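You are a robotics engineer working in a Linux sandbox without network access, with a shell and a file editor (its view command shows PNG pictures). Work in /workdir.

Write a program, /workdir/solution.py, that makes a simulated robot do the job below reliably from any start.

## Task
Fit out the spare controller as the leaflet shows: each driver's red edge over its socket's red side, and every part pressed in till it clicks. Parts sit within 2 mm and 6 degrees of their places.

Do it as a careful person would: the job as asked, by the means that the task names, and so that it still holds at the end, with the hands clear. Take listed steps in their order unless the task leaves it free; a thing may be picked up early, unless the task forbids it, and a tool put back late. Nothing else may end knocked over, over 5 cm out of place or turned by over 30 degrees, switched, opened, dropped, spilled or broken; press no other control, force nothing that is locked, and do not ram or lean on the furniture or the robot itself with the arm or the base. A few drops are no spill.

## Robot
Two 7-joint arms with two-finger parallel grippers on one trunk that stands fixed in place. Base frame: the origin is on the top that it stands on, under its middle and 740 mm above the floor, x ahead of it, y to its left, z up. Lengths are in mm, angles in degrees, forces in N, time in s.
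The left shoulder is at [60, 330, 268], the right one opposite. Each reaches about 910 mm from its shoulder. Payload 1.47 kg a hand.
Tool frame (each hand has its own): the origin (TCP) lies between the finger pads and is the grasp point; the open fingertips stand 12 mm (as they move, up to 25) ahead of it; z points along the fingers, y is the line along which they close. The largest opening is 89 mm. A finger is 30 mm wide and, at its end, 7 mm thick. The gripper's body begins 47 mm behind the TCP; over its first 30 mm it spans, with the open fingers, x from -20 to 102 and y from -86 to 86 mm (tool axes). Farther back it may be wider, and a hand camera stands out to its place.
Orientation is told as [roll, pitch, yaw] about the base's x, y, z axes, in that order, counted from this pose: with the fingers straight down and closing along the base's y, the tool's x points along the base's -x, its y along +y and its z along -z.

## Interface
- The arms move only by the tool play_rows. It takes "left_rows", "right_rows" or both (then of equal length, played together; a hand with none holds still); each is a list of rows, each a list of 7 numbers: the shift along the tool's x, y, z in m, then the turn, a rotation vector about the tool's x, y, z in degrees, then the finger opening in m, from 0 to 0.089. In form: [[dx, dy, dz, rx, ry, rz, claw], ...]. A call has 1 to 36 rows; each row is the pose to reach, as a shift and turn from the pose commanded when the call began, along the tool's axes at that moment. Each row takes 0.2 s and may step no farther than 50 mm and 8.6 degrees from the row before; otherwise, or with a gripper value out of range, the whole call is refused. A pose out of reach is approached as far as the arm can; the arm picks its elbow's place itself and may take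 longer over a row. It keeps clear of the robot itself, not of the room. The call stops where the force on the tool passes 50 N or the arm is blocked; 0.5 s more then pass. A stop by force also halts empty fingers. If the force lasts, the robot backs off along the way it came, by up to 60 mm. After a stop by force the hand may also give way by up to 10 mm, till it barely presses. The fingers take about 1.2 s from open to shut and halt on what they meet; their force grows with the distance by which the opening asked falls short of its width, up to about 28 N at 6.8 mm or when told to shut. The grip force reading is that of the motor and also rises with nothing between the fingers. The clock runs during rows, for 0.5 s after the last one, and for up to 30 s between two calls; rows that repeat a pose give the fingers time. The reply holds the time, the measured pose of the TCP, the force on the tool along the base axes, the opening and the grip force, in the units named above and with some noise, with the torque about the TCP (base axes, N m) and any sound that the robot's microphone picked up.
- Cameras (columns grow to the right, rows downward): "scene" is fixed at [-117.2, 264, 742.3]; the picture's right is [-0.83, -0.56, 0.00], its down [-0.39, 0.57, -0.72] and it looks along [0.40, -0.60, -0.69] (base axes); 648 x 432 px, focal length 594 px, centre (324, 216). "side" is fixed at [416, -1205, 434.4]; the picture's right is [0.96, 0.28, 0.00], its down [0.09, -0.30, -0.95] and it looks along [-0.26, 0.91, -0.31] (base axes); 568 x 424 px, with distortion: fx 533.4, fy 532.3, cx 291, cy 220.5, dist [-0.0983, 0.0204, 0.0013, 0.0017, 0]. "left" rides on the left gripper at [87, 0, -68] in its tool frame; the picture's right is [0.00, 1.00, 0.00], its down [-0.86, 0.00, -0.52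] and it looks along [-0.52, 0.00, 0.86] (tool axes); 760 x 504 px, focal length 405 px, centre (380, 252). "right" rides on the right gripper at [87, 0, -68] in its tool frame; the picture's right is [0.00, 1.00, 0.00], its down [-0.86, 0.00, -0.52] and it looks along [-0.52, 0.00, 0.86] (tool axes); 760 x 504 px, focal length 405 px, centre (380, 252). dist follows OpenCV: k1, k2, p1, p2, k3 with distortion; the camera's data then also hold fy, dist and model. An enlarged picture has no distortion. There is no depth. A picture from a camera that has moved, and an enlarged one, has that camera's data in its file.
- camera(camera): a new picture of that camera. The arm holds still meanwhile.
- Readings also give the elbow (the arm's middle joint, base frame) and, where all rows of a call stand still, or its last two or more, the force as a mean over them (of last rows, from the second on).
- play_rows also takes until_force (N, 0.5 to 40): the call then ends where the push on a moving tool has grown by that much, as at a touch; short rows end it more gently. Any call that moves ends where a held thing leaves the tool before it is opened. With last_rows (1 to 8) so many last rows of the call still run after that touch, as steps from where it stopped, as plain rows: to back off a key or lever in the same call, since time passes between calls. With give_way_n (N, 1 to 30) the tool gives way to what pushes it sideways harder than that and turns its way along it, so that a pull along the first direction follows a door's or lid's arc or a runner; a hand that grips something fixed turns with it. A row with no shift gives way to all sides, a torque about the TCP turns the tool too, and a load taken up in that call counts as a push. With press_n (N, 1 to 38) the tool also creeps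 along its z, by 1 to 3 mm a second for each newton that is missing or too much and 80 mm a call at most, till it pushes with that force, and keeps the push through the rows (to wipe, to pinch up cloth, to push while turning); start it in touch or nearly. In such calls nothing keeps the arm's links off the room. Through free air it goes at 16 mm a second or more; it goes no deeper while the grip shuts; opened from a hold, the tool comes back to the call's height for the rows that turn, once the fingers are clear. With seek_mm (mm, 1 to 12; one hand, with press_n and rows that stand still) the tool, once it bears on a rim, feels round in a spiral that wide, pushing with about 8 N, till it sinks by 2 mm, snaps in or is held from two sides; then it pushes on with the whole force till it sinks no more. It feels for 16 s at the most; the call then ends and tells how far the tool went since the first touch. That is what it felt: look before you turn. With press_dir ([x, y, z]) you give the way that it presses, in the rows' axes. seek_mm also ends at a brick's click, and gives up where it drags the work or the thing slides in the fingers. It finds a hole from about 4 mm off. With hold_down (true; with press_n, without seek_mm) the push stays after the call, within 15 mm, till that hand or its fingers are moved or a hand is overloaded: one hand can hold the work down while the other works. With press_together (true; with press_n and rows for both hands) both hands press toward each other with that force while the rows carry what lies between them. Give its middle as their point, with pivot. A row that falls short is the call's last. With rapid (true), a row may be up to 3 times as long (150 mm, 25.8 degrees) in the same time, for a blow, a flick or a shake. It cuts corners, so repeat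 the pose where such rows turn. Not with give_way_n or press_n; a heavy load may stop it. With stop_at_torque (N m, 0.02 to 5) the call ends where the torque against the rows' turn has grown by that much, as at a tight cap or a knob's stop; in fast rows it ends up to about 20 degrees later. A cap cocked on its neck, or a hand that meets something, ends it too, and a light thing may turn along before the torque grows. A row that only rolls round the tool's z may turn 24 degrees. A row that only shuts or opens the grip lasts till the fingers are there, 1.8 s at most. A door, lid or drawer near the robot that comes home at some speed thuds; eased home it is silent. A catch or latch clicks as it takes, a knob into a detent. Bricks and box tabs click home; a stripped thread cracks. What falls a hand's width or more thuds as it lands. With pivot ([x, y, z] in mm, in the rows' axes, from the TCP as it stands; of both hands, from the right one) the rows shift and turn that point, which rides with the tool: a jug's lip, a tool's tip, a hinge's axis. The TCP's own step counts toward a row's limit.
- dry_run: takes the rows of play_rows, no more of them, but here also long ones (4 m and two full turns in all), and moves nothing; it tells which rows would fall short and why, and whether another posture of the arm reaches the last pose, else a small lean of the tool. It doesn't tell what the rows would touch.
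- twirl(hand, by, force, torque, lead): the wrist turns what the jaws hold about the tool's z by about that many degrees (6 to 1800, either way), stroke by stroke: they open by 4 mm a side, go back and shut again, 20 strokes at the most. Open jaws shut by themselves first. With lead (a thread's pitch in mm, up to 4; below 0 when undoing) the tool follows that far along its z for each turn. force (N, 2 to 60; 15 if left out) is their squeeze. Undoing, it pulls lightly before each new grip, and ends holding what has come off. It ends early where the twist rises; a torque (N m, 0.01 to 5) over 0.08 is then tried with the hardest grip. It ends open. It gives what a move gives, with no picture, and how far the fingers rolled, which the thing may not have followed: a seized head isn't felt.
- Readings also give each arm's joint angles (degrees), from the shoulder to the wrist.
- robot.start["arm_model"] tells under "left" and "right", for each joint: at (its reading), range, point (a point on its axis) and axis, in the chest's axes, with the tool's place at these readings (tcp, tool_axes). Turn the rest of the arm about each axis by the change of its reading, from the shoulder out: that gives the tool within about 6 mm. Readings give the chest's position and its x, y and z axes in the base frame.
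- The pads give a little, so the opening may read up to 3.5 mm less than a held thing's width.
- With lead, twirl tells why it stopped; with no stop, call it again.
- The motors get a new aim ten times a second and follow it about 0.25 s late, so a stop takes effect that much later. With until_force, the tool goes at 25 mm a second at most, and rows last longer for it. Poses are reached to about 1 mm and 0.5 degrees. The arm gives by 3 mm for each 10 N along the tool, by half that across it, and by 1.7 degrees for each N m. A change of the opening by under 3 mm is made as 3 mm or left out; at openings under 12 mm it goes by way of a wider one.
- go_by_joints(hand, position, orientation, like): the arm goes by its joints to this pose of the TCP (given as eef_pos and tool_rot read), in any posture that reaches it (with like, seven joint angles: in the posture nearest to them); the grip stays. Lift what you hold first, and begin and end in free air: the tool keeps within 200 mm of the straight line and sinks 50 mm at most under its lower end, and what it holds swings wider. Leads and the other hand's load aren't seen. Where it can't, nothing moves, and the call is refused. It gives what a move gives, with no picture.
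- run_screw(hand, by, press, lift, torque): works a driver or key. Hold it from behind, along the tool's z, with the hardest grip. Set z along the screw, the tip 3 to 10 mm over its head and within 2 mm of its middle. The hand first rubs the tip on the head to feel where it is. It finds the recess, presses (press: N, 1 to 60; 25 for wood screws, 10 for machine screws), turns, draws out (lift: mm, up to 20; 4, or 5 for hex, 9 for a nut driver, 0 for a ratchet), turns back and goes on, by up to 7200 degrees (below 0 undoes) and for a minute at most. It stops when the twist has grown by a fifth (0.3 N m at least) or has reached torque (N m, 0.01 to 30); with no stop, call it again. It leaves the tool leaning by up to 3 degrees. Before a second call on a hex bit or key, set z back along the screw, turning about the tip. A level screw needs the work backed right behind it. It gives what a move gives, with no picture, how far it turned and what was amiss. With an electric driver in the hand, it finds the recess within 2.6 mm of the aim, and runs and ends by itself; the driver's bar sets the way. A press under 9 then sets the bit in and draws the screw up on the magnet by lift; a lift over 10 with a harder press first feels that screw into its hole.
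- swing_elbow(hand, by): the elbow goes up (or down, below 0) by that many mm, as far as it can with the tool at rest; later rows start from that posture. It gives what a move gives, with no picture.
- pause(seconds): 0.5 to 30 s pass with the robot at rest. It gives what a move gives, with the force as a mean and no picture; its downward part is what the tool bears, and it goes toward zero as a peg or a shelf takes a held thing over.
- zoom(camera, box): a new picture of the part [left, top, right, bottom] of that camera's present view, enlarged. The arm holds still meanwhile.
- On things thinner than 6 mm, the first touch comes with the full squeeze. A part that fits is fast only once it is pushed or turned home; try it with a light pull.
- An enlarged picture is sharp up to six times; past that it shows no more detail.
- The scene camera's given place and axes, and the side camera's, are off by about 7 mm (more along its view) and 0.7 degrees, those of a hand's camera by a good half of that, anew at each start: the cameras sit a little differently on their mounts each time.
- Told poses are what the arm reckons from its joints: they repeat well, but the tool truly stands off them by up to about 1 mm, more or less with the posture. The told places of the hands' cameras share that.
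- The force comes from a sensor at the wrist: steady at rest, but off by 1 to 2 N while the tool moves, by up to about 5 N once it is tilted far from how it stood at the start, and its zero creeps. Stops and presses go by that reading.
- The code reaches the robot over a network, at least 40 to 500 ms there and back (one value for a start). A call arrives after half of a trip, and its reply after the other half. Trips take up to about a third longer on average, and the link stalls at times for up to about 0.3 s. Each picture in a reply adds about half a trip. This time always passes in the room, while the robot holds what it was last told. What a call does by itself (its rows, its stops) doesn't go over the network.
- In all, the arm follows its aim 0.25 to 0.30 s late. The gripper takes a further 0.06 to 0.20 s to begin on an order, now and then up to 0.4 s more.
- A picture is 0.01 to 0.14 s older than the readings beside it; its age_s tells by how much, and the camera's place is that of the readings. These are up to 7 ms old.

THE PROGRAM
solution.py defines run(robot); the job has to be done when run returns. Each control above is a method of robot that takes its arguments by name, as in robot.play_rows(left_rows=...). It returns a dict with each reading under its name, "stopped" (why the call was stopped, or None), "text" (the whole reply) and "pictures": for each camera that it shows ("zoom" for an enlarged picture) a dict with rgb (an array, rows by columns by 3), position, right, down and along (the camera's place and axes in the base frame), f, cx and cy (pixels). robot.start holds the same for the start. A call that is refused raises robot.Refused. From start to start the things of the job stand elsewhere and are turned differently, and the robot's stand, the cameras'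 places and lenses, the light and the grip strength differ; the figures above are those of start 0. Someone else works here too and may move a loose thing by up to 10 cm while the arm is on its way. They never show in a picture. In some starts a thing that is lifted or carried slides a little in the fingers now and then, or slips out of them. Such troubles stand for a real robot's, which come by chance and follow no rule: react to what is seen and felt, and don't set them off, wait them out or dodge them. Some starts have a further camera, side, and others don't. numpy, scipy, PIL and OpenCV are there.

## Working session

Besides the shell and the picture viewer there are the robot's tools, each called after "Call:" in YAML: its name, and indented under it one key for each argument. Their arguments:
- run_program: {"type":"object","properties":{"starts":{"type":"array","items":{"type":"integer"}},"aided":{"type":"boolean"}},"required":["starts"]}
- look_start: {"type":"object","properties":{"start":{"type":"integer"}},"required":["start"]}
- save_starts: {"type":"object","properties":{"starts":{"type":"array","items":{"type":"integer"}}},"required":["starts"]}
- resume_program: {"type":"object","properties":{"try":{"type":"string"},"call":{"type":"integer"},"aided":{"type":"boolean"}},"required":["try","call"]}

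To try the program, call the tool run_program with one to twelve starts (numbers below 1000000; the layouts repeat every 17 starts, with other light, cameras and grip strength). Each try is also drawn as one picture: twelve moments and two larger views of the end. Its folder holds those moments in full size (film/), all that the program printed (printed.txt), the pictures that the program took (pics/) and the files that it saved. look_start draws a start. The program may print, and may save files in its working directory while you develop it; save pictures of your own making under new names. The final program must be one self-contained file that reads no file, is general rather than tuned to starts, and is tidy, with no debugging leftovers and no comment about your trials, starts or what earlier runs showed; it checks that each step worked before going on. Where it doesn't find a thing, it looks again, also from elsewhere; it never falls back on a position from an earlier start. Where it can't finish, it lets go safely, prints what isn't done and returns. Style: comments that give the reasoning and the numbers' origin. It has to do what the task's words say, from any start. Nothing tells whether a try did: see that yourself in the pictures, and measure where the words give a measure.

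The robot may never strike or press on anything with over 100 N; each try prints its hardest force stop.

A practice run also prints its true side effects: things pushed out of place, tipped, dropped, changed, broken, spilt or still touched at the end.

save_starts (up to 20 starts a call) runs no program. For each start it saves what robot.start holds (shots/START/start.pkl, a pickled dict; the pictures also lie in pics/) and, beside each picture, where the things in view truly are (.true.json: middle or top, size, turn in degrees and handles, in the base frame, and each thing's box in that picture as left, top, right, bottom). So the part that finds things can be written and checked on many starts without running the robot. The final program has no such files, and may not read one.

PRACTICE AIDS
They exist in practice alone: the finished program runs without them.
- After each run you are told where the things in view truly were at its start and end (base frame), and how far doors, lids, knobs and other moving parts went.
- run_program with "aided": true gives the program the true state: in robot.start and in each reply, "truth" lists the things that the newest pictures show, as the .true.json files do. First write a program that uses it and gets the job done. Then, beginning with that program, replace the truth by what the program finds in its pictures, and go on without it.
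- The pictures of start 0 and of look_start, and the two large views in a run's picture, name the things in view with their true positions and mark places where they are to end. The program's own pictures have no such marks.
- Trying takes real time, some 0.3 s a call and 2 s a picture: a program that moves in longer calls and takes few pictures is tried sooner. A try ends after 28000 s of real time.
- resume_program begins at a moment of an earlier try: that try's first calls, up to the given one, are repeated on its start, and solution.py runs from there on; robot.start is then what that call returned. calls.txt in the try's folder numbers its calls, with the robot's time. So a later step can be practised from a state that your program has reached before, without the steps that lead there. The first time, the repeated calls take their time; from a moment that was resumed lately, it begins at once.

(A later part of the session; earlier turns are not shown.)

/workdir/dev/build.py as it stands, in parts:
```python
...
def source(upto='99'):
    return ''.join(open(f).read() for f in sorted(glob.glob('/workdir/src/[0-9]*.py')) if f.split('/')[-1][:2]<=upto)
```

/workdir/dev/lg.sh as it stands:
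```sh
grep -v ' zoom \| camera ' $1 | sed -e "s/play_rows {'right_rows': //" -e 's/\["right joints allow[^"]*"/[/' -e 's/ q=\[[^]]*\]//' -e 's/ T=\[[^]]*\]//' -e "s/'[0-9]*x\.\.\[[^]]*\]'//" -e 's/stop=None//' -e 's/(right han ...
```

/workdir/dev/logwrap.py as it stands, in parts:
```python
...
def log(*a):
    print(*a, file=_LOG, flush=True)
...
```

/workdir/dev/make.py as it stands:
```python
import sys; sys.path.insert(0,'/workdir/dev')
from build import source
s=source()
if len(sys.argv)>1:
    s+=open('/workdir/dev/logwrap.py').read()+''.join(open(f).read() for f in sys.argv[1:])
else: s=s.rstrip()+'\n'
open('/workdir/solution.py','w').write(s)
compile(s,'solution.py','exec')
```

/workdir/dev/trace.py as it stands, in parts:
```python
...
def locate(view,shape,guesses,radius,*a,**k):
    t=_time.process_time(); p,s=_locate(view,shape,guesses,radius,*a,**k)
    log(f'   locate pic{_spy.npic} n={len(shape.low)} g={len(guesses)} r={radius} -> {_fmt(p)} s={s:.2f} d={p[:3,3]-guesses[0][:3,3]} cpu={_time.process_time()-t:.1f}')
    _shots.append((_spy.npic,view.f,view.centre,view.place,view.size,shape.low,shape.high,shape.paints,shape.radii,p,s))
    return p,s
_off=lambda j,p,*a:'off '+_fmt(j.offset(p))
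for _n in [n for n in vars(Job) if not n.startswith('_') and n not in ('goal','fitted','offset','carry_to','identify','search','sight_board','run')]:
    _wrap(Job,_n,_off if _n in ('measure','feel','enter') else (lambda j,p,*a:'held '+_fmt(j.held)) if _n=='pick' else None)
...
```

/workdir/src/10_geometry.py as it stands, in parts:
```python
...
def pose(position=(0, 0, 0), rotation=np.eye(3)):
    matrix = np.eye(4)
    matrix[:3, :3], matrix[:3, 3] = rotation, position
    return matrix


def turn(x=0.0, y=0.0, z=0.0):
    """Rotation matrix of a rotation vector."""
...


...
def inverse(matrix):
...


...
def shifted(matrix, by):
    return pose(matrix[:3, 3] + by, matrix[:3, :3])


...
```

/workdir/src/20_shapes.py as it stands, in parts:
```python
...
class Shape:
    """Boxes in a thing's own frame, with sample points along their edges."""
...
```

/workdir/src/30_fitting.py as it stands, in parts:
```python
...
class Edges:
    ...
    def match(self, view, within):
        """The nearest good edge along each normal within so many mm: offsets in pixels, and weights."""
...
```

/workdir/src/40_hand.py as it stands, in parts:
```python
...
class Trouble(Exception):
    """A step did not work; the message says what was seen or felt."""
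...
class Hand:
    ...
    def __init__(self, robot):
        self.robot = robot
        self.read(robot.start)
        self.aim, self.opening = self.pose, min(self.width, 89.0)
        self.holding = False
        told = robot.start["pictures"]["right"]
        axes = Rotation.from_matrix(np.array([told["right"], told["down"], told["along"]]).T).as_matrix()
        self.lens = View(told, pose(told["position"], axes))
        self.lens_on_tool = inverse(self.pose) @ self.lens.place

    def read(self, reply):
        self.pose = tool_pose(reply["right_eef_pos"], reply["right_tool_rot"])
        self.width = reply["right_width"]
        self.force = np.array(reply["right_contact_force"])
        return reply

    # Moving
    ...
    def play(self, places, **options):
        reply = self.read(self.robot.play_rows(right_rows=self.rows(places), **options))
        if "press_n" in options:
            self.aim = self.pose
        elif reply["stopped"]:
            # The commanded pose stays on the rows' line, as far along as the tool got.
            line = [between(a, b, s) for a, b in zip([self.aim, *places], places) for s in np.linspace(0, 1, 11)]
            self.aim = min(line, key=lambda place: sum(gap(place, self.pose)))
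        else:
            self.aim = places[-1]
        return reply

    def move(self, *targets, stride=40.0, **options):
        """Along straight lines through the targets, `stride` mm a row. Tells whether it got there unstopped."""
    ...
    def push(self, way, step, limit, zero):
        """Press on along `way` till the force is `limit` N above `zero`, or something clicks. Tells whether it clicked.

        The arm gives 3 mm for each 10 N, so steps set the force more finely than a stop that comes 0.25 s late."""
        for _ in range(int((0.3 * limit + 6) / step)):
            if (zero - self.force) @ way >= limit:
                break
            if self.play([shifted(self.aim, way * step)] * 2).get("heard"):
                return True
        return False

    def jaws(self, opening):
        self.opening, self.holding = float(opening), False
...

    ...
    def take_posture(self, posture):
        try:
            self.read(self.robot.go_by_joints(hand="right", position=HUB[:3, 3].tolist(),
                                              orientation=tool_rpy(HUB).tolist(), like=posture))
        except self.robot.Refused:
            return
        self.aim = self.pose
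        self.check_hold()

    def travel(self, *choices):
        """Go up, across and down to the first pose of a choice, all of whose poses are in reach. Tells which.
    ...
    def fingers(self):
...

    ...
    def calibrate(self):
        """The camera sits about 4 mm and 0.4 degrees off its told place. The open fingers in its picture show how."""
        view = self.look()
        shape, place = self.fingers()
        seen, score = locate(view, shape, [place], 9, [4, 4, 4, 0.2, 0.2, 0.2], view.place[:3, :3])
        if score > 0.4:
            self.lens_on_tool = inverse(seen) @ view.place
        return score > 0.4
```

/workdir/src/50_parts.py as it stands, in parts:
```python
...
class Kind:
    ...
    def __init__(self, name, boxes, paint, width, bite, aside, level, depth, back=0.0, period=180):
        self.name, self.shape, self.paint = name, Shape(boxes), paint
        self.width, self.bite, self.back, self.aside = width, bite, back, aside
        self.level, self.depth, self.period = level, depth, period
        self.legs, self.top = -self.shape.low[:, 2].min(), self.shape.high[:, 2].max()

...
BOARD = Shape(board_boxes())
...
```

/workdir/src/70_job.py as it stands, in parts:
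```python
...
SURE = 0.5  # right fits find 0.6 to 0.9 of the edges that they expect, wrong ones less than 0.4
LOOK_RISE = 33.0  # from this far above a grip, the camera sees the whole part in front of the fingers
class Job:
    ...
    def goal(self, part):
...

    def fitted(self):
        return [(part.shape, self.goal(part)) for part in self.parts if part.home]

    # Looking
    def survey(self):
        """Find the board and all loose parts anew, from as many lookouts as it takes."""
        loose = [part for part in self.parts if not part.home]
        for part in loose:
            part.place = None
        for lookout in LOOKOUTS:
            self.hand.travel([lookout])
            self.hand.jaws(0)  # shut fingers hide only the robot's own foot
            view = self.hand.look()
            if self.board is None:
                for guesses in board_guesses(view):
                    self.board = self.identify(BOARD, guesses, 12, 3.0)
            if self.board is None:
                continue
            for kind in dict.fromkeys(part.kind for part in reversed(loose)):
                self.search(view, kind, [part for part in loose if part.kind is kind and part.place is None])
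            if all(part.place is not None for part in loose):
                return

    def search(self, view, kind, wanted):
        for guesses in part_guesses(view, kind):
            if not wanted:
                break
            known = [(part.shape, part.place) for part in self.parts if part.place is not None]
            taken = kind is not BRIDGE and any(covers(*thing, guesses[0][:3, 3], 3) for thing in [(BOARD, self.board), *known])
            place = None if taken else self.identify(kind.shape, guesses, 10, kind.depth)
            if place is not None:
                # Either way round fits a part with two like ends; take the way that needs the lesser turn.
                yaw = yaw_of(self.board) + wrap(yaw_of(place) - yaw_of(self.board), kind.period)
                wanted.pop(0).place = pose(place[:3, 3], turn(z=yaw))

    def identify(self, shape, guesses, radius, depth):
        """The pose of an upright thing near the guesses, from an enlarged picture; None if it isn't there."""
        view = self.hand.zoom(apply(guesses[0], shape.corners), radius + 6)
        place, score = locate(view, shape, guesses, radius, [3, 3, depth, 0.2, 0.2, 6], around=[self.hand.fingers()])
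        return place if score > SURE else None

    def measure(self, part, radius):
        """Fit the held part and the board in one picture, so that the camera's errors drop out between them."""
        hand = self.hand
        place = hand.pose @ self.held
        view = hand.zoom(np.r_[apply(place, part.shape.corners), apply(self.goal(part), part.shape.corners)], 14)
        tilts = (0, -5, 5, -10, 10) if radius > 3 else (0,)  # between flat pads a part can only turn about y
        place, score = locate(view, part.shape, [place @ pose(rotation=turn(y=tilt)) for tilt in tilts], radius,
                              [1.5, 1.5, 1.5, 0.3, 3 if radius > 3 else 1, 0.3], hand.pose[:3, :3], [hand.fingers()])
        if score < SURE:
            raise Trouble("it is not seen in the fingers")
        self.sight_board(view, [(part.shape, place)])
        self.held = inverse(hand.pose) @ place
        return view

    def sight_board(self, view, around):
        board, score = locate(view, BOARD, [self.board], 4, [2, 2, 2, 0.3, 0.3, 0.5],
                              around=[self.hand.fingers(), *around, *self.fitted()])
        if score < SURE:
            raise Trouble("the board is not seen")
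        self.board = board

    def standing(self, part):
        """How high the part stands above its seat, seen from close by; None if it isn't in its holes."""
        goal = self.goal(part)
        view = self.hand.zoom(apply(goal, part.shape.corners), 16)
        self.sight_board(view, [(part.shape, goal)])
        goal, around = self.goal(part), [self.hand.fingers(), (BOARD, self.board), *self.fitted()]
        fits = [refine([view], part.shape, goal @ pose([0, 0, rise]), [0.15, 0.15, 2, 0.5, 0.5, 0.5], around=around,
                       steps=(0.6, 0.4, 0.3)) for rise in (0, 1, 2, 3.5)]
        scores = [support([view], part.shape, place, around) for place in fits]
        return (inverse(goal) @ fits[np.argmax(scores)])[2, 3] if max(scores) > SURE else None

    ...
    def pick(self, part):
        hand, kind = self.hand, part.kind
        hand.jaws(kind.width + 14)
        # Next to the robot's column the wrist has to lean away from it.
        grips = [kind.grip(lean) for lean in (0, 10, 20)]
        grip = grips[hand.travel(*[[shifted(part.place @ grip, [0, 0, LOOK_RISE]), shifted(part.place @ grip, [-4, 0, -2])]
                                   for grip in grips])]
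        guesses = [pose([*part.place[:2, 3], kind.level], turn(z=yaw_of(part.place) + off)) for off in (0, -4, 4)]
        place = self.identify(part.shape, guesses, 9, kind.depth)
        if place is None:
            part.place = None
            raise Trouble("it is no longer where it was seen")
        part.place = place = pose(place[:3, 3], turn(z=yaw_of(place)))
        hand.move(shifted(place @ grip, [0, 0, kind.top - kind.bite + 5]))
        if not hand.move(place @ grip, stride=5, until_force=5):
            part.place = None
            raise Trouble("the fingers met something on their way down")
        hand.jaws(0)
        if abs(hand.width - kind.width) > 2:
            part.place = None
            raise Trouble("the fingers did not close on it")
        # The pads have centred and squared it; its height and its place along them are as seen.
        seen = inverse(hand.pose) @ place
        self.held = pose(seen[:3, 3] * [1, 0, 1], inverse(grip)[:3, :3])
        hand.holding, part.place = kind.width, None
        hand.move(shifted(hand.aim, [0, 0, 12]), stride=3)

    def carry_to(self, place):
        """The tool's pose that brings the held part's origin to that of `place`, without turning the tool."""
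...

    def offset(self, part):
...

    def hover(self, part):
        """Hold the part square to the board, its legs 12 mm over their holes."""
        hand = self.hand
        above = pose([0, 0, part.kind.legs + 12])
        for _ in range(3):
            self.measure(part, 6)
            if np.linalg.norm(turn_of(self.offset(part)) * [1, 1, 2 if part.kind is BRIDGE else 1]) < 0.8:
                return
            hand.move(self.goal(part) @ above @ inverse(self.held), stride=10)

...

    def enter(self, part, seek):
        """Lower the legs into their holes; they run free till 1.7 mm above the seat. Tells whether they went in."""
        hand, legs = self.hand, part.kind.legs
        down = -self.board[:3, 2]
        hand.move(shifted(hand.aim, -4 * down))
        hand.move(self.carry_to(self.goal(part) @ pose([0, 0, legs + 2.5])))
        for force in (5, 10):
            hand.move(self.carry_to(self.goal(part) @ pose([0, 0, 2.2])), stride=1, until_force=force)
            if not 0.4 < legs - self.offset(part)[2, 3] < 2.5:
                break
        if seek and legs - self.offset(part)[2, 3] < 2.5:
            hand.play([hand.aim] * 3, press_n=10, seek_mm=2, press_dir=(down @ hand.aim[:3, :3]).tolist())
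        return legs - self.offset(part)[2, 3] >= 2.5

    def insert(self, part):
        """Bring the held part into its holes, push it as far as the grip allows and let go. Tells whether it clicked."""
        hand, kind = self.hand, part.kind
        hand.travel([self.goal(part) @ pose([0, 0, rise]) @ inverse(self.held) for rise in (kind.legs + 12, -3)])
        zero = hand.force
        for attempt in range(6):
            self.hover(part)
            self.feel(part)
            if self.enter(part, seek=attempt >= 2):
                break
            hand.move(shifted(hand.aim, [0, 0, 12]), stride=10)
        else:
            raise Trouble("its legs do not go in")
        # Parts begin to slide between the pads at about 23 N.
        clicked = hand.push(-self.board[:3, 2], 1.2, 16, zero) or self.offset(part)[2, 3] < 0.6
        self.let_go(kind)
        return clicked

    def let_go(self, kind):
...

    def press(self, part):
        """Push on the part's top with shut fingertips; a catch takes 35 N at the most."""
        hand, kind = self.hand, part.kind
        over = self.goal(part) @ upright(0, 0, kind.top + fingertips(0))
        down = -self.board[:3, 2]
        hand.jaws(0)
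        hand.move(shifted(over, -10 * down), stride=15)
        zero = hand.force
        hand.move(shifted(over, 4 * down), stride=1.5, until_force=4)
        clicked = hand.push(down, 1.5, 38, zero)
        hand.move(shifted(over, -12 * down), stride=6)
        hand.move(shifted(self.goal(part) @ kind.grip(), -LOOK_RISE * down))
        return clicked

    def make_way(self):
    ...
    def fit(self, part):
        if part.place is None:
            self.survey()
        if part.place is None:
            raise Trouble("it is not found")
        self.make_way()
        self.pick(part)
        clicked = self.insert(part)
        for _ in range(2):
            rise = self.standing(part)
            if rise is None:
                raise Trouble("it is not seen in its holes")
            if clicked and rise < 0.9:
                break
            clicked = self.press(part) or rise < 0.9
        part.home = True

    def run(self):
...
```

```bash
cd /workdir && grep 'PROBE\|<< feel\|<< enter\|<< standing\|TROUBLE\|heard\|Error' runs/017_start2/log.txt | sed -e 's/{.*} t=/t=/' -e 's/ T=.*stop=/ /' | cut -c1-130
```

```text
<< feel None off [0.23 2.91 6.5 ][-0.17  0.77  0.01]
PROBE red fuse -1.5 0 stop [-1.67  0.2   0.  ] [-1.67  0.2   0.  ] [-0.9  0.1  3.5]
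PROBE red fuse -1.2 0 stop [-1.57  0.31  0.  ] [-1.57  0.31  0.  ] [-0.6  0.1  3.5]
PROBE red fuse -0.9 0 stop [-0.37  0.21  1.11] [-0.27  0.21  0.11] [-0.6  0.   2.6]
PROBE red fuse -0.6 0 stop [-0.37  0.31  0.91] [-0.47  0.11 -0.09] [-0.5 -0.1  2.7]
PROBE red fuse -0.3 0 stop [-0.37  0.21  0.51] [-0.37  0.21  0.11] [-0.4  0.2  2.6]
PROBE red fuse 0.0 0 stop [-0.07 -0.39  0.41] [-0.07 -0.39  0.11] [-0.5 -0.1  2.6]
PROBE red fuse 0.3 0 stop [ 0.23 -0.49  1.11] [ 0.04 -0.39 -0.09] [-0.1  0.2  3.3]
PROBE red fuse 0.6 0 stop [-0.07 -0.39  0.31] [ 0.19 -0.29 -0.59] [-1.   0.1  4.3]
PROBE red fuse 0.9 0 stop [ 0.73 -0.19  0.71] [ 0.94 -0.39 -0.59] [-0.8  0.   4.5]
PROBE red fuse 1.2 0 stop [ 1.33 -0.33  1.02] [ 1.23 -0.49  0.12] [-0.3 -0.1  2.8]
PROBE red fuse 1.5 0 stop [ 1.13 -0.49  0.32] [ 1.29 -0.29 -0.78] [-0.9 -0.2  4.2]
PROBE red fuse 0 -1.5 stop [ 0.33 -1.29  0.92] [ 0.54 -1.29 -0.18] [-0.4  0.   3.2]
PROBE red fuse 0 -1.0 stop [ 0.14 -1.39  0.31] [ 0.44 -0.89 -0.09] [-0.6  0.   3.2]
PROBE red fuse 0 -0.5 stop [ 0.43 -0.09  0.11] [ 0.53 -0.09 -0.19] [-0.7 -0.1  2.9]
PROBE red fuse 0 0.0 stop [ 0.33 -0.09  0.41] [ 0.43 -0.09  0.01] [ 0.1 -0.2  2.6]
PROBE red fuse 0 0.5 stop [0.13 1.31 0.61] [-0.07  1.41 -0.1 ] [-0.7  0.   2.7]
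PROBE red fuse 0 1.0 stop [-0.07  1.31  0.9 ] [-0.17  1.31 -0.3 ] [-0.3  0.2  2.7]
PROBE red fuse 0 1.5 stop [0.13 1.31 0.21] [ 0.13  1.31 -0.09] [-0.6 -0.1  2.7]
PROBE red fuse 0 0 stop [-0.07  0.11  0.21] [-0.07  0.11 -0.09] [-0.3  0.2  2.8]
PROBE red fuse 0 0 stop [ 0.23 -0.24  0.81] [ 0.23 -0.09  0.01] [-0.5  0.4  3. ]
PROBE red fuse 0 0 stop [ 0.23 -0.29  0.71] [ 0.53  0.21 -0.09] [-0.8 -0.2  2.9]
<< feel None off [-0.21  3.03  6.5 ][-0.15  0.5   0.01]
<< enter False off [0.35 0.27 4.91][-1.05  0.4   0.  ]
<< standing 2.73 
<< feel None off [0.27 2.71 7.  ][-0.06  0.01  0.08]
PROBE relay -1.5 0 stop [-1.71 -0.46 -0.1 ] [-1.68 -0.4  -0.21] [-0.6  0.1  2.7]
PROBE relay -1.0 0 stop [-0.71 -0.1   0.11] [-0.71 -0.1  -0.19] [-0.3  0.1  2.7]
PROBE relay -0.5 0 stop [ 0.22 -0.46  0.6 ] [-0.31 -0.36 -0.29] [ 0.4 -0.5  3. ]
PROBE relay 0.0 0 stop [ 0.62 -0.35  0.3 ] [ 0.19 -0.26 -0.19] [ 0.5 -0.1  2.9]
PROBE relay 0.5 0 stop [ 0.79 -0.38  0.22] [ 0.92 -0.45 -0.19] [-0.8 -0.7  3.3]
PROBE relay 1.0 0 stop [ 1.12 -0.42  0.01] [ 1.12 -0.38  0.01] [-1.  -3.2  3.3]
PROBE relay 1.5 0 stop [2.12 0.51 0.01] [2.28 0.51 0.02] [-0.9  0.2  3.6]
PROBE relay 0 -1.5 stop [ 0.12 -0.39  0.6 ] [ 0.19 -0.56 -0.29] [0.  3.2 3. ]
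PROBE relay 0 -1.2 stop [-0.18 -0.58  0.8 ] [-0.07 -0.8  -0.1 ] [-0.4  1.3  3.1]
PROBE relay 0 -0.9 stop [ 0.19 -0.59 -0.09] [ 0.29 -0.6  -0.29] [-0.2  0.5  2.7]
PROBE relay 0 -0.6 stop [ 0.29 -0.79 -0.09] [ 0.33 -0.79 -0.2 ] [-0.6  0.2  3. ]
PROBE relay 0 -0.3 stop [ 0.29 -0.69  0.11] [ 0.39 -0.5  -0.59] [-0.3  0.5  4.4]
PROBE relay 0 0.0 stop [-0.32 -0.66  0.61] [ 0.03 -0.55 -0.7 ] [-0.5 -0.5  3.9]
PROBE relay 0 0.3 stop [ 0.39 -0.66  0.51] [ 0.55 -0.58  0.13] [ 1.1 -3.3  2.5]
PROBE relay 0 0.6 stop [-0.02 -0.25  1.01] [ 0.32 -0.09 -0.2 ] [-0.6 -2.6  3.8]
PROBE relay 0 0.9 stop [0.51 1.41 0.6 ] [0.61 1.32 0.6 ] [-0.8  0.   3.4]
PROBE relay 0 1.2 stop [-0.18 -0.18  0.6 ] [ 0.29 -0.06 -0.29] [-0.9 -2.6  4.1]
PROBE relay 0 1.5 stop [-0.12  0.05  1.41] [ 0.28 -0.07  0.21] [-0.3 -2.2  4. ]
PROBE relay 0 0 stop [ 0.38 -0.16  0.91] [ 0.48 -0.16  0.61] [0.1 0.2 2.6]
PROBE relay 0 0 stop [-0.12 -0.17  0.51] [-0.12 -0.17  0.31] [-0.4  0.3  3. ]
PROBE relay 0 0 stop [-0.12 -0.27  0.81] [-0.12 -0.27  0.51] [-0.1  0.3  2.9]
<< feel None off [-0.46  2.94  7.  ][-0.22  0.14 -0.02]
<< enter False off [-0.26  0.06  4.61][ 0.09  1.23 -0.83]
<< standing 4.04 
```

```bash
cd /workdir && sh dev/lg.sh runs/017_start2/log.txt 150 | awk '/>> enter/{c=1} /<< let_go/{c=0} c' | grep -v '^>>' | cut -c1-150; grep -n '<< feel' runs/017_start2/log.txt; sh dev/lg.sh runs/016_start0/log.txt 150 | awk '/>> enter relay/{c=1} /<< let_go/{c=0} c' | grep -v '^>>' | cut -c1-150
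```

```text
#166 } t=176.1 p=[221.3, -339.8, 59.7] r=[-0.1, -0.2, 179.8] F=[0.0, 0.3, -0.2] w=19.1 g=28.0  []
#167 } t=176.9 p=[222.0, -343.0, 59.6] r=[0.0, -0.2, 179.8] F=[0.1, 0.5, -0.1] w=19.1 g=27.5  []
#168 , 'until_force': 5} t=178.7 p=[222.1, -342.9, 56.2] r=[0.0, -0.2, 179.8] F=[-0.2, 0.3, 0.5] w=19.1 g=28.0 stop=stopped in row 6 FORCE
#169 , 'press_n': 10, 'seek_mm': 2, 'press_dir': [-0.00035346385816606917, 0.0003038730441443667, 0.9999998913622307]} t=183.8 p=[222.0, -342.2, 54.9]
<< enter False off [0.35 0.27 4.91][-1.05  0.4   0.  ]
#170 } t=184.8 p=[222.1, -342.2, 54.9] r=[0.9, -0.1, 179.8] F=[-0.4, 0.4, 3.2] w=19.1 g=28.2  []
#171 } t=185.8 p=[222.1, -342.2, 54.9] r=[0.9, -0.2, 179.8] F=[-1.1, 0.1, 6.6] w=19.1 g=27.7  []
#172 } t=186.8 p=[222.1, -342.2, 54.5] r=[0.9, -0.3, 179.8] F=[-2.2, 0.3, 12.1] w=19.1 g=28.2  []
#173 } t=187.8 p=[222.2, -342.2, 54.4] r=[0.9, -0.3, 179.8] F=[-2.6, 0.3, 13.1] w=19.1 g=27.8  []
#174 } t=188.8 p=[222.2, -342.1, 53.8] r=[0.9, -0.3, 179.8] F=[-3.1, 0.4, 16.3] w=19.1 g=27.7  []
#175 } t=189.6 p=[222.1, -342.1, 53.8] r=[0.9, -0.2, 179.8] F=[-0.9, 0.4, 3.6] w=19.1 g=28.3  []
#176 } t=190.9 p=[221.9, -342.1, 52.6] r=[0.9, -0.2, 179.9] F=[0.2, 0.6, -0.2] w=27.3 g=0.1  []
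#177 } t=192.3 p=[222.3, -342.0, 85.6] r=[0.9, -0.1, 179.8] F=[-0.1, 0.5, -0.6] w=27.3 g=0.1  []
#313 } t=334.4 p=[214.6, -456.1, 68.0] r=[-0.1, 0.0, 179.9] F=[0.0, 0.5, -0.1] w=22.0 g=28.2  []
#314 } t=335.2 p=[215.0, -458.8, 67.9] r=[-0.1, 0.0, 179.8] F=[0.0, 0.3, -0.3] w=22.0 g=27.4  []
#315 , 'until_force': 5} t=337.1 p=[215.5, -458.8, 64.0] r=[-0.1, 0.0, 179.8] F=[0.4, 0.7, 0.7] w=22.0 g=28.1 stop=stopped in row 7 FORCE
#316 , 'until_force': 10} t=339.0 p=[215.3, -458.8, 63.7] r=[-0.1, 0.0, 179.8] F=[0.2, 0.8, 0.3] w=22.0 g=27.7 stop=stopped in row 4 FORCE
#317 , 'press_n': 10, 'seek_mm': 2, 'press_dir': [-0.004977118531449604, -0.0008994887138780172, 0.9999872095237903]} t=356.2 p=[215.6, -459.1, 62.7] 
<< enter False off [-0.26  0.06  4.61][ 0.09  1.23 -0.83]
#318 } t=357.2 p=[215.5, -459.3, 62.6] r=[-0.6, -0.8, 179.6] F=[-6.9, 4.6, 11.3] w=22.0 g=28.2  []
#319 } t=358.2 p=[215.5, -459.2, 62.5] r=[-0.5, -0.8, 179.6] F=[-7.8, 3.0, 14.4] w=22.0 g=27.8  []
#320 } t=359.3 p=[215.5, -459.2, 62.5] r=[-0.4, -0.8, 179.7] F=[-8.5, 3.2, 17.5] w=22.0 g=28.1  []
#321 } t=360.1 p=[215.3, -459.4, 62.4] r=[-0.7, -0.6, -179.7] F=[-7.1, 4.6, 11.3] w=22.0 g=28.0  []
#322 } t=362.0 p=[215.3, -459.4, 62.4] r=[-0.7, -0.6, -179.7] F=[0.3, 0.6, 0.0] w=29.9 g=0.1  []
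#323 } t=363.5 p=[217.7, -459.9, 92.9] r=[-0.1, -0.1, -179.7] F=[0.2, 0.6, 0.1] w=29.9 g=0.1  []
80:<< feel None off [0.23 2.91 6.5 ][-0.17  0.77  0.01]
223:<< feel None off [-0.21  3.03  6.5 ][-0.15  0.5   0.01]
271:<< feel None off [0.27 2.71 7.  ][-0.06  0.01  0.08]
417:<< feel None off [-0.46  2.94  7.  ][-0.22  0.14 -0.02]
#420 } t=523.8 p=[213.4, -357.1, 67.2] r=[0.2, -0.7, -179.6] F=[-0.5, 0.5, 0.1] w=22.1 g=28.0  []
#421 } t=524.7 p=[213.8, -359.9, 67.1] r=[0.1, -0.7, -179.7] F=[-0.4, 0.4, 0.2] w=22.1 g=27.9  []
#422 , 'until_force': 5} t=526.9 p=[214.1, -359.5, 63.4] r=[0.2, -0.7, -179.6] F=[-0.4, 0.2, 0.5] w=22.1 g=28.3 stop=stopped in row 7 FORCE
#423 , 'until_force': 10} t=528.7 p=[213.8, -359.7, 62.6] r=[0.2, -0.7, -179.7] F=[-0.5, 0.3, 0.9] w=22.1 g=27.6 stop=stopped in row 4 FORCE
<< enter False off [0.07 0.13 5.29][-0.06  0.7   0.19]
#424 } t=529.9 p=[213.8, -359.6, 74.9] r=[0.2, -0.7, -179.7] F=[-0.6, 0.3, 0.1] w=22.1 g=27.6  []
   locate pic425 n=3 g=5 r=6 -> [ 218.91 -359.71   38.46][-0.2   1.33  0.24] s=0.74 d=[0.49 0.05 0.54] cpu=0.1
   locate pic425 n=112 g=1 r=4 -> [ 273.91 -305.85   18.87][-0.16  0.83  0.05] s=0.91 d=[-0.31  0.1  -0.04] cpu=0.1
<< measure View off [ 0.68  0.14 18.14][-0.04  0.49  0.19]
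<< hover None 
#426 } t=531.4 p=[212.3, -357.6, 69.2] r=[0.2, -0.7, -179.7] F=[-0.5, 0.3, 0.1] w=22.1 g=27.4  []
#427 , 'until_force': 3} t=533.4 p=[212.8, -357.3, 64.2] r=[0.2, -0.7, -179.7] F=[-0.6, 0.4, 0.8] w=22.1 g=27.5 stop=stopped in row 6 FORCE
#428 } t=534.5 p=[212.8, -357.3, 64.2] r=[0.2, -0.7, -179.7] F=[-1.5, 0.1, 3.9] w=22.1 g=28.2  []
   locate pic429 n=3 g=1 r=2 -> [ 217.98 -357.45   27.88][-0.2   1.41  0.24] s=0.71 d=[ 0.07 -0.04  0.12] cpu=0.0
   locate pic429 n=112 g=1 r=4 -> [ 274.13 -305.8    18.76][-0.14  0.86  0.05] s=0.90 d=[ 0.22  0.05 -0.11] cpu=0.1
<< measure View off [-0.32  2.37  7.66][-0.06  0.55  0.19]
<< feel None off [-0.81  2.37  7.  ][-0.06  0.55  0.19]
#430 } t=535.8 p=[212.6, -357.5, 67.3] r=[0.2, -0.7, -179.7] F=[-0.6, 0.3, 0.1] w=22.1 g=28.3  []
#431 } t=536.8 p=[214.0, -359.6, 66.8] r=[0.2, -0.7, -179.7] F=[-0.6, 0.4, 0.2] w=22.1 g=27.9  []
#432 , 'until_force': 5} t=538.9 p=[213.9, -359.7, 63.0] r=[0.2, -0.7, -179.7] F=[-0.3, -0.2, 0.2] w=22.1 g=28.0 stop=stopped in row 7 FORCE
#433 , 'until_force': 10} t=540.7 p=[213.9, -359.7, 62.9] r=[0.2, -0.7, -179.7] F=[-0.4, 0.1, 0.4] w=22.1 g=27.8 stop=stopped in row 4 FORCE
<< enter False off [ 0.3  -0.03  5.71][-0.06  0.55  0.19]
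#434 } t=541.8 p=[213.4, -359.7, 74.9] r=[0.2, -0.7, -179.7] F=[-0.6, 0.2, 0.1] w=22.1 g=27.9  []
   locate pic435 n=3 g=5 r=6 -> [ 218.54 -359.81   38.51][-0.19  1.35  0.24] s=0.73 d=[0.46 0.04 0.58] cpu=0.1
   locate pic435 n=112 g=1 r=4 -> [ 274.1  -306.13   18.85][-0.15  0.88  0.05] s=0.91 d=[-0.02 -0.33  0.09] cpu=0.1
<< measure View off [ 0.09  0.32 18.17][-0.04  0.47  0.19]
<< hover None 
#436 } t=543.2 p=[213.0, -357.1, 68.4] r=[0.2, -0.7, -179.6] F=[-0.4, 0.3, 0.1] w=22.1 g=28.2  []
#437 , 'until_force': 3} t=545.3 p=[212.9, -357.0, 64.2] r=[0.2, -0.7, -179.7] F=[-0.6, 0.3, 0.9] w=22.1 g=27.9 stop=stopped in row 7 FORCE
#438 } t=546.5 p=[212.9, -357.0, 64.2] r=[0.2, -0.7, -179.7] F=[-1.3, 0.3, 3.9] w=22.1 g=28.1  []
   locate pic439 n=3 g=1 r=2 -> [ 217.97 -357.14   27.82][-0.19  1.52  0.22] s=0.71 d=[-0.07 -0.03  0.01] cpu=0.0
   locate pic439 n=112 g=1 r=4 -> [ 273.9  -305.78   18.77][-0.14  0.86  0.02] s=0.90 d=[-0.21  0.35 -0.08] cpu=0.1
<< measure View off [-0.08  2.65  7.59][-0.05  0.66  0.2 ]
<< feel None off [-0.52  2.64  7.  ][-0.05  0.66  0.2 ]
#440 } t=547.8 p=[212.7, -357.4, 67.4] r=[0.2, -0.7, -179.7] F=[-0.7, 0.2, 0.3] w=22.1 g=27.6  []
#441 } t=548.8 p=[213.2, -359.5, 66.7] r=[0.2, -0.7, -179.7] F=[-0.8, 0.1, 0.1] w=22.1 g=28.5  []
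#442 , 'until_force': 5} t=550.9 p=[213.7, -359.5, 62.9] r=[0.2, -0.7, -179.7] F=[-0.2, -0.1, 0.1] w=22.1 g=28.0 stop=stopped in row 7 FORCE
#443 , 'until_force': 10} t=552.7 p=[213.7, -359.5, 62.7] r=[0.2, -0.7, -179.7] F=[-0.1, 0.5, 0.4] w=22.1 g=27.8 stop=stopped in row 4 FORCE
#444 , 'press_n': 10, 'seek_mm': 2, 'press_dir': [-0.0022065590321161243, -0.0009206637722242287, 0.9999971417336432]} t=565.8 p=[212.5, -358.9, 62.1]
<< enter False off [-0.5  -0.01  4.96][-1.25  0.05  0.28]
#445 } t=567.0 p=[212.3, -358.8, 73.5] r=[1.3, -0.1, -179.5] F=[-0.6, 0.2, -0.1] w=22.1 g=28.2  []
   locate pic446 n=3 g=5 r=6 -> [ 217.74 -359.55   37.09][-1.26  0.73  0.42] s=0.72 d=[0.43 0.09 0.48] cpu=0.1
   locate pic446 n=112 g=1 r=4 -> [ 273.83 -305.82   18.74][-0.13  0.89  0.03] s=0.91 d=[-0.07 -0.04 -0.03] cpu=0.1
<< measure View off [-0.4   0.27 16.85][-1.14 -0.16  0.38]
#447 } t=568.4 p=[212.9, -359.9, 75.8] r=[0.2, -0.3, -179.5] F=[-0.5, 0.1, 0.1] w=22.1 g=28.0  []
   locate pic448 n=3 g=5 r=6 -> [ 218.28 -359.94   39.49][-0.15  1.08  0.42] s=0.72 d=[0.07 0.01 0.13] cpu=0.1
   locate pic448 n=112 g=1 r=4 -> [ 273.99 -305.7    18.82][-0.1   0.91  0.07] s=0.90 d=[0.16 0.13 0.08] cpu=0.1
<< measure View off [-0.1  -0.21 19.19][-0.05  0.17  0.35]
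<< hover None 
#449 } t=569.9 p=[212.8, -356.7, 68.5] r=[0.2, -0.3, -179.5] F=[-0.5, 0.2, 0.3] w=22.1 g=28.1  []
#450 , 'until_force': 3} t=571.8 p=[213.2, -357.2, 64.2] r=[0.3, -0.2, -179.5] F=[-0.6, 0.0, 0.4] w=22.1 g=28.0 stop=stopped in row 6 FORCE
#451 } t=573.0 p=[213.2, -357.2, 64.2] r=[0.3, -0.2, -179.5] F=[-1.4, 0.0, 3.8] w=22.1 g=27.8  []
   locate pic452 n=3 g=1 r=2 -> [ 218.53 -357.38   27.87][-0.26  1.1   0.41] s=0.74 d=[-0.11 -0.08 -0.03] cpu=0.0
   locate pic452 n=112 g=1 r=4 -> [ 274.18 -305.79   18.81][-0.12  0.9  -0.  ] s=0.90 d=[ 0.19 -0.09 -0.01] cpu=0.1
<< measure View off [0.22 2.39 7.58][-0.14  0.2   0.41]
<< feel None off [-0.21  2.38  7.  ][-0.14  0.2   0.41]
#453 } t=574.3 p=[213.0, -357.0, 66.9] r=[0.2, -0.3, -179.5] F=[-0.5, 0.2, 0.2] w=22.1 g=27.6  []
#454 } t=575.2 p=[213.6, -359.3, 67.0] r=[0.2, -0.2, -179.5] F=[-0.4, 0.1, 0.2] w=22.1 g=28.1  []
#455 , 'until_force': 5} t=577.4 p=[213.9, -359.8, 63.0] r=[0.2, -0.2, -179.5] F=[-0.2, 0.8, 0.9] w=22.1 g=28.1 stop=stopped in row 7 FORCE
#456 , 'until_force': 10} t=579.0 p=[213.7, -359.8, 62.7] r=[0.3, -0.2, -179.5] F=[-2.3, 0.9, 10.3] w=22.1 g=27.9  []
#457 , 'press_n': 10, 'seek_mm': 2, 'press_dir': [-0.011212615076306139, -0.0008226424010145474, 0.9999367982640855]} t=595.9 p=[211.4, -357.9, 60.8] 
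<< enter True off [-0.83  0.21  3.79][-2.22 -1.58 -0.96]
#458 } t=597.0 p=[211.5, -357.8, 60.7] r=[2.7, 1.6, 179.9] F=[-3.6, -3.6, 12.6] w=22.1 g=27.8  []
#459 } t=598.2 p=[211.5, -357.8, 60.6] r=[2.8, 1.6, 179.9] F=[-4.1, -3.7, 16.5] w=22.1 g=27.7  []
#460 } t=599.1 p=[211.6, -357.8, 60.6] r=[2.9, 1.5, -179.6] F=[-3.0, -3.4, 10.1] w=22.1 g=27.8  []
#461 } t=601.2 p=[211.5, -357.8, 60.6] r=[3.0, 1.7, -179.5] F=[-0.5, 0.1, 0.3] w=30.1 g=0.0  []
#462 } t=602.8 p=[211.4, -357.0, 90.5] r=[2.2, 1.8, -179.5] F=[-0.6, 0.1, 0.4] w=30.1 g=0.1  []
```

```bash
cd /workdir
python3 - <<'E'
def sub(p,*pairs):
    p='/workdir/src/'+p; s=open(p).read()
    for a,b in pairs:
        assert s.count(a)==1,(p,a,s.count(a)); s=s.replace(a,b)
    open(p,'w').write(s)
sub('40_hand.py',
('''        self.holding = False
        told''','''        self.holding = False
        self.clicks = 0
        told'''),
('''        self.force = np.array(reply["right_contact_force"])
''','''        self.force = np.array(reply["right_contact_force"])
        self.clicks += any(word in str(reply.get("heard")) for word in ("snap", "click"))
'''),
('''        self.read(robot.start)
        self.aim, self.opening = self.pose, min(self.width, 89.0)
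        self.holding = False
        self.clicks = 0
''','''        self.holding, self.clicks = False, 0
        self.read(robot.start)
        self.aim, self.opening = self.pose, min(self.width, 89.0)
'''),
('''        if "press_n" in options:
            self.aim = self.pose
''','''        if "now the measured one" in str(reply["stopped"]):
            self.aim = self.pose
'''),
('''        """Press on along `way` till the force is `limit` N above `zero`, or something clicks. Tells whether it clicked.

        The arm gives 3 mm for each 10 N, so steps set the force more finely than a stop that comes 0.25 s late."""
        for _ in range(int((0.3 * limit + 6) / step)):
            if (zero - self.force) @ way >= limit:
                break
            if self.play([shifted(self.aim, way * step)] * 2).get("heard"):
                return True
        return False
''','''        """Press on along `way` till the force is `limit` N above `zero`, or something clicks.

        The arm gives 3 mm for each 10 N, so steps set the force more finely than a stop that comes 0.25 s late.
        Under load it also strays sideways; each step yields to most of that side force (1.5 mm for 10 N)."""
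        clicks = self.clicks
        for _ in range(int((0.3 * limit + 8) / step)):
            load = self.force - zero
            if -load @ way >= limit or self.clicks > clicks:
                break
            self.play([shifted(self.aim, way * step + 0.1 * (load - way * (load @ way)))] * 2)
'''),
('''        return score > 0.4
''','''        return score > 0.4

    def level(self, flat):
        """Take out the camera's tilt, given the seen pose of something that lies level. Tells its true pose."""
        tilt = np.cross(flat[:3, 2], [0, 0, 1])
        about_tool = pose(self.pose[:3, 3], turn(*np.degrees(tilt))) @ pose(-self.pose[:3, 3])
        self.lens_on_tool = inverse(self.pose) @ about_tool @ self.pose @ self.lens_on_tool
        return about_tool @ flat
'''))
sub('50_parts.py',
('''        self.legs, self.top''','''        # Blades stand in the slots of a stand, out of sight.
        self.loose = Shape([b for b in boxes if b[0][2] >= 0]) if depth < 1 else self.shape
        self.legs, self.top'''))
sub('70_job.py',
('''    def fitted(self):
        return [(part.shape, self.goal(part)) for part in self.parts if part.home]
''','''    def things(self):
        """Shapes and poses of the fingers and of all parts at rest."""
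        return [self.hand.fingers()] + [(part.shape, self.goal(part) if part.home else part.place)
                                        for part in self.parts if part.home or part.place is not None]
'''),
('''            self.hand.travel([lookout])
            self.hand.jaws(0)  # shut fingers hide only the robot's own foot
''','''            self.hand.travel([lookout])
            self.hand.jaws(0)  # shut fingers hide only the robot's own foot
'''),
('''                    self.board = self.identify(BOARD, guesses, 12, 3.0)
            if self.board is None:
                continue
            for kind in dict.fromkeys(part.kind for part in reversed(loose)):
''','''                    self.board = self.identify(BOARD, guesses, 12, 3.0, tilt=1.0)
                if self.board is None:
                    continue
                self.board = self.hand.level(self.board)
                view.place = self.hand.pose @ self.hand.lens_on_tool
            # Parts rich in edges come first: a plain fuse half fits a driver of its colour.
            for kind in sorted(dict.fromkeys(part.kind for part in loose), key=lambda kind: -len(kind.shape.points)):
'''),
('self.identify(kind.shape, guesses, 10, kind.depth)','self.identify(kind.loose, guesses, 10, kind.depth)'),
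('''    def identify(self, shape, guesses, radius, depth):''','''    def identify(self, shape, guesses, radius, depth, tilt=0.3):'''),
('[3, 3, depth, 0.2, 0.2, 6]','[3, 3, depth, tilt, tilt, 6]'),
('''        tilts = (0, -5, 5, -10, 10) if radius > 3 else (0,)  # between flat pads a part can only turn about y
        place, score = locate(view, part.shape, [place @ pose(rotation=turn(y=tilt)) for tilt in tilts], radius,
                              [1.5, 1.5, 1.5, 0.3, 3 if radius > 3 else 1, 0.3], hand.pose[:3, :3], [hand.fingers()])
        if score < SURE:
''','''        axes, fingers = hand.pose[:3, :3], [hand.fingers()]
        tilted = [place @ pose(rotation=turn(y=tilt)) for tilt in range(-20, 21, 5)]
        place, score = locate(view, part.shape, [place], radius, [1.5, 1.5, 1.5, 0.3, 0.5, 0.3], axes, fingers)
        if score < 0.6:  # between flat pads a part can slide along x and z and turn about y
            other = locate(view, part.shape, tilted, 10, [3, 1.5, 3, 0.3, 3, 0.3], axes, fingers)
            place, score = other if other[1] > score + 0.08 else (place, score)
        if score < SURE:
'''),
('''around=[self.hand.fingers(), *around, *self.fitted()])''','''around=around + self.things())'''),
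('[self.hand.fingers(), (BOARD, self.board), *self.fitted()]','[(BOARD, self.board), *self.things()]'),
('for rise in (0, 1, 2, 3.5)]','for rise in np.arange(0, part.kind.legs)]'),
('self.identify(part.shape, guesses, 9, kind.depth)','self.identify(kind.loose, guesses, 9, kind.depth)'),
('''    def enter(self, part, seek):
        """Lower the legs into their holes; they run free till 1.7 mm above the seat. Tells whether they went in."""
        hand, legs = self.hand, part.kind.legs
        down = -self.board[:3, 2]
        hand.move(shifted(hand.aim, -4 * down))
        hand.move(self.carry_to(self.goal(part) @ pose([0, 0, legs + 2.5])))
        for force in (5, 10):
            hand.move(self.carry_to(self.goal(part) @ pose([0, 0, 2.2])), stride=1, until_force=force)
            if not 0.4 < legs - self.offset(part)[2, 3] < 2.5:
                break
        if seek and legs - self.offset(part)[2, 3] < 2.5:
            hand.play([hand.aim] * 3, press_n=10, seek_mm=2, press_dir=(down @ hand.aim[:3, :3]).tolist())
        return legs - self.offset(part)[2, 3] >= 2.5
''','''    def enter(self, part, shift):
        """Lower the legs into their holes and push as hard as the grip allows. Tells whether they went in.

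        Legs that found the holes' mouths sink over 1 mm under 7 N; on the rim they don't sink at all."""
        hand, legs = self.hand, part.kind.legs
        down, clicks = -self.board[:3, 2], hand.clicks
        hand.move(shifted(hand.aim, -4 * down))
        hand.move(self.carry_to(self.goal(part) @ pose([shift, 0, legs + 2.5])))
        zero = hand.force
        hand.move(self.carry_to(self.goal(part) @ pose([shift, 0, 1.5])), stride=1, until_force=5)
        for force, depth in ((6, 0.7), (18, 1.5)):  # parts begin to slide between the pads at about 23 N
            if hand.clicks == clicks:
                hand.push(down, 1.2, force, zero)
            if legs - self.offset(part)[2, 3] < depth:
                return False
        return True
'''),
('''push it as far as the grip allows and let go. Tells whether it clicked."""''','''and let go once it stands in them."""'''),
('''        zero = hand.force
        for attempt in range(6):
''','''        for shift in (0, 0, 0.7, -0.7, 1.4, -1.4):  # x, across the camera's view, is the least sure
'''),
('''            if self.enter(part, seek=attempt >= 2):
                break
            hand.move(shifted(hand.aim, [0, 0, 12]), stride=10)
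        else:
            raise Trouble("its legs do not go in")
        # Parts begin to slide between the pads at about 23 N.
        clicked = hand.push(-self.board[:3, 2], 1.2, 16, zero) or self.offset(part)[2, 3] < 0.6
        self.let_go(kind)
        return clicked
''','''            if self.enter(part, shift):
                return self.let_go(kind)
            hand.move(shifted(hand.aim, hand.pose[:3, 3] - hand.aim[:3, 3] + [0, 0, 12]), stride=5)
        raise Trouble("its legs do not go in")
'''),
('''        clicked = hand.push(down, 1.5, 38, zero)
''','''        hand.push(down, 1.5, 38, zero)
'''),
('''-LOOK_RISE * down))
        return clicked
''','''-LOOK_RISE * down))
'''),
('''        clicked = self.insert(part)
        for _ in range(2):
            rise = self.standing(part)
            if rise is None:
                raise Trouble("it is not seen in its holes")
            if clicked and rise < 0.9:
                break
            clicked = self.press(part) or rise < 0.9
        part.home = True
''','''        clicks = self.hand.clicks
        self.insert(part)
        for presses in range(4):
            rise = self.standing(part)
            if rise is None:
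                raise Trouble("it is not seen in its holes")
            if rise < 0.8 and (self.hand.clicks > clicks or presses):
                part.home = True
                return
            self.press(part)
        raise Trouble("it does not go home")
'''),
('''            for _ in range(3):
                try''','''            for _ in range(5):
                try'''))
E
sed -i "s/'goal','fitted','offset'/'goal','things','offset'/" dev/trace.py
cat > dev/sum.py <<'E'
"""python3 dev/sum.py runs/018_* : one line per part"""
import sys,re
for run in sys.argv[1:]:
    L=open(run+'/log.txt').read().split('\n'); print('==',run.split('/')[-1],[l for l in open(run+'/printed.txt').read().split('\n') if l][-1:][0][:90] if open(run+'/printed.txt').read().strip() else '')
    cur=[];F=0;n='';last=None
    for l in L:
        m=re.match(r'#(\d+) ',l)
        if m: n=m[1]
        m=re.search(r' F=\[[^,]*,[^,]*, ([^\]]*)\]',l)
        if m: F=float(m[1])
        if l.startswith('>> fit'):
            name=l[7:].replace(' driver in socket','').replace(' fuse in the','').replace(' holder','').replace(' in its socket','').replace('fan ','').replace(' in its posts','')
            if name!=last: cur.append('|'+name+'#'+n)
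            last=name
        elif l.startswith('>> survey'): cur.append('S')
        elif l.startswith('>> set_down'): cur.append('SETDOWN')
        elif 'go_by_joints' in l and int(n)>3: cur.append('J')
        elif l.startswith('<< enter'): cur.append(('e' if 'True' in l else 'MISS')+re.search(r'off \[\s*\S+\s+\S+\s+([^\]\s]+)',l)[1][:4])
        elif l.startswith('<< standing'): cur.append('s'+l.split()[2][:4])
        elif l.startswith('>> press'): cur.append('P')
        elif l.startswith('<< TROUBLE fit'): cur.append('!['+l[15:]+' #'+n+']')
        elif 'Error' in l: cur.append(l)
        m=re.search(r'heard: ([^\']*)',l)
        if m: cur.append(f'{m[1].replace("snap","*")}{F:.0f}')
    print(' '.join(cur))
E
python3 dev/make.py dev/trace.py
```

```text
(no output)
```

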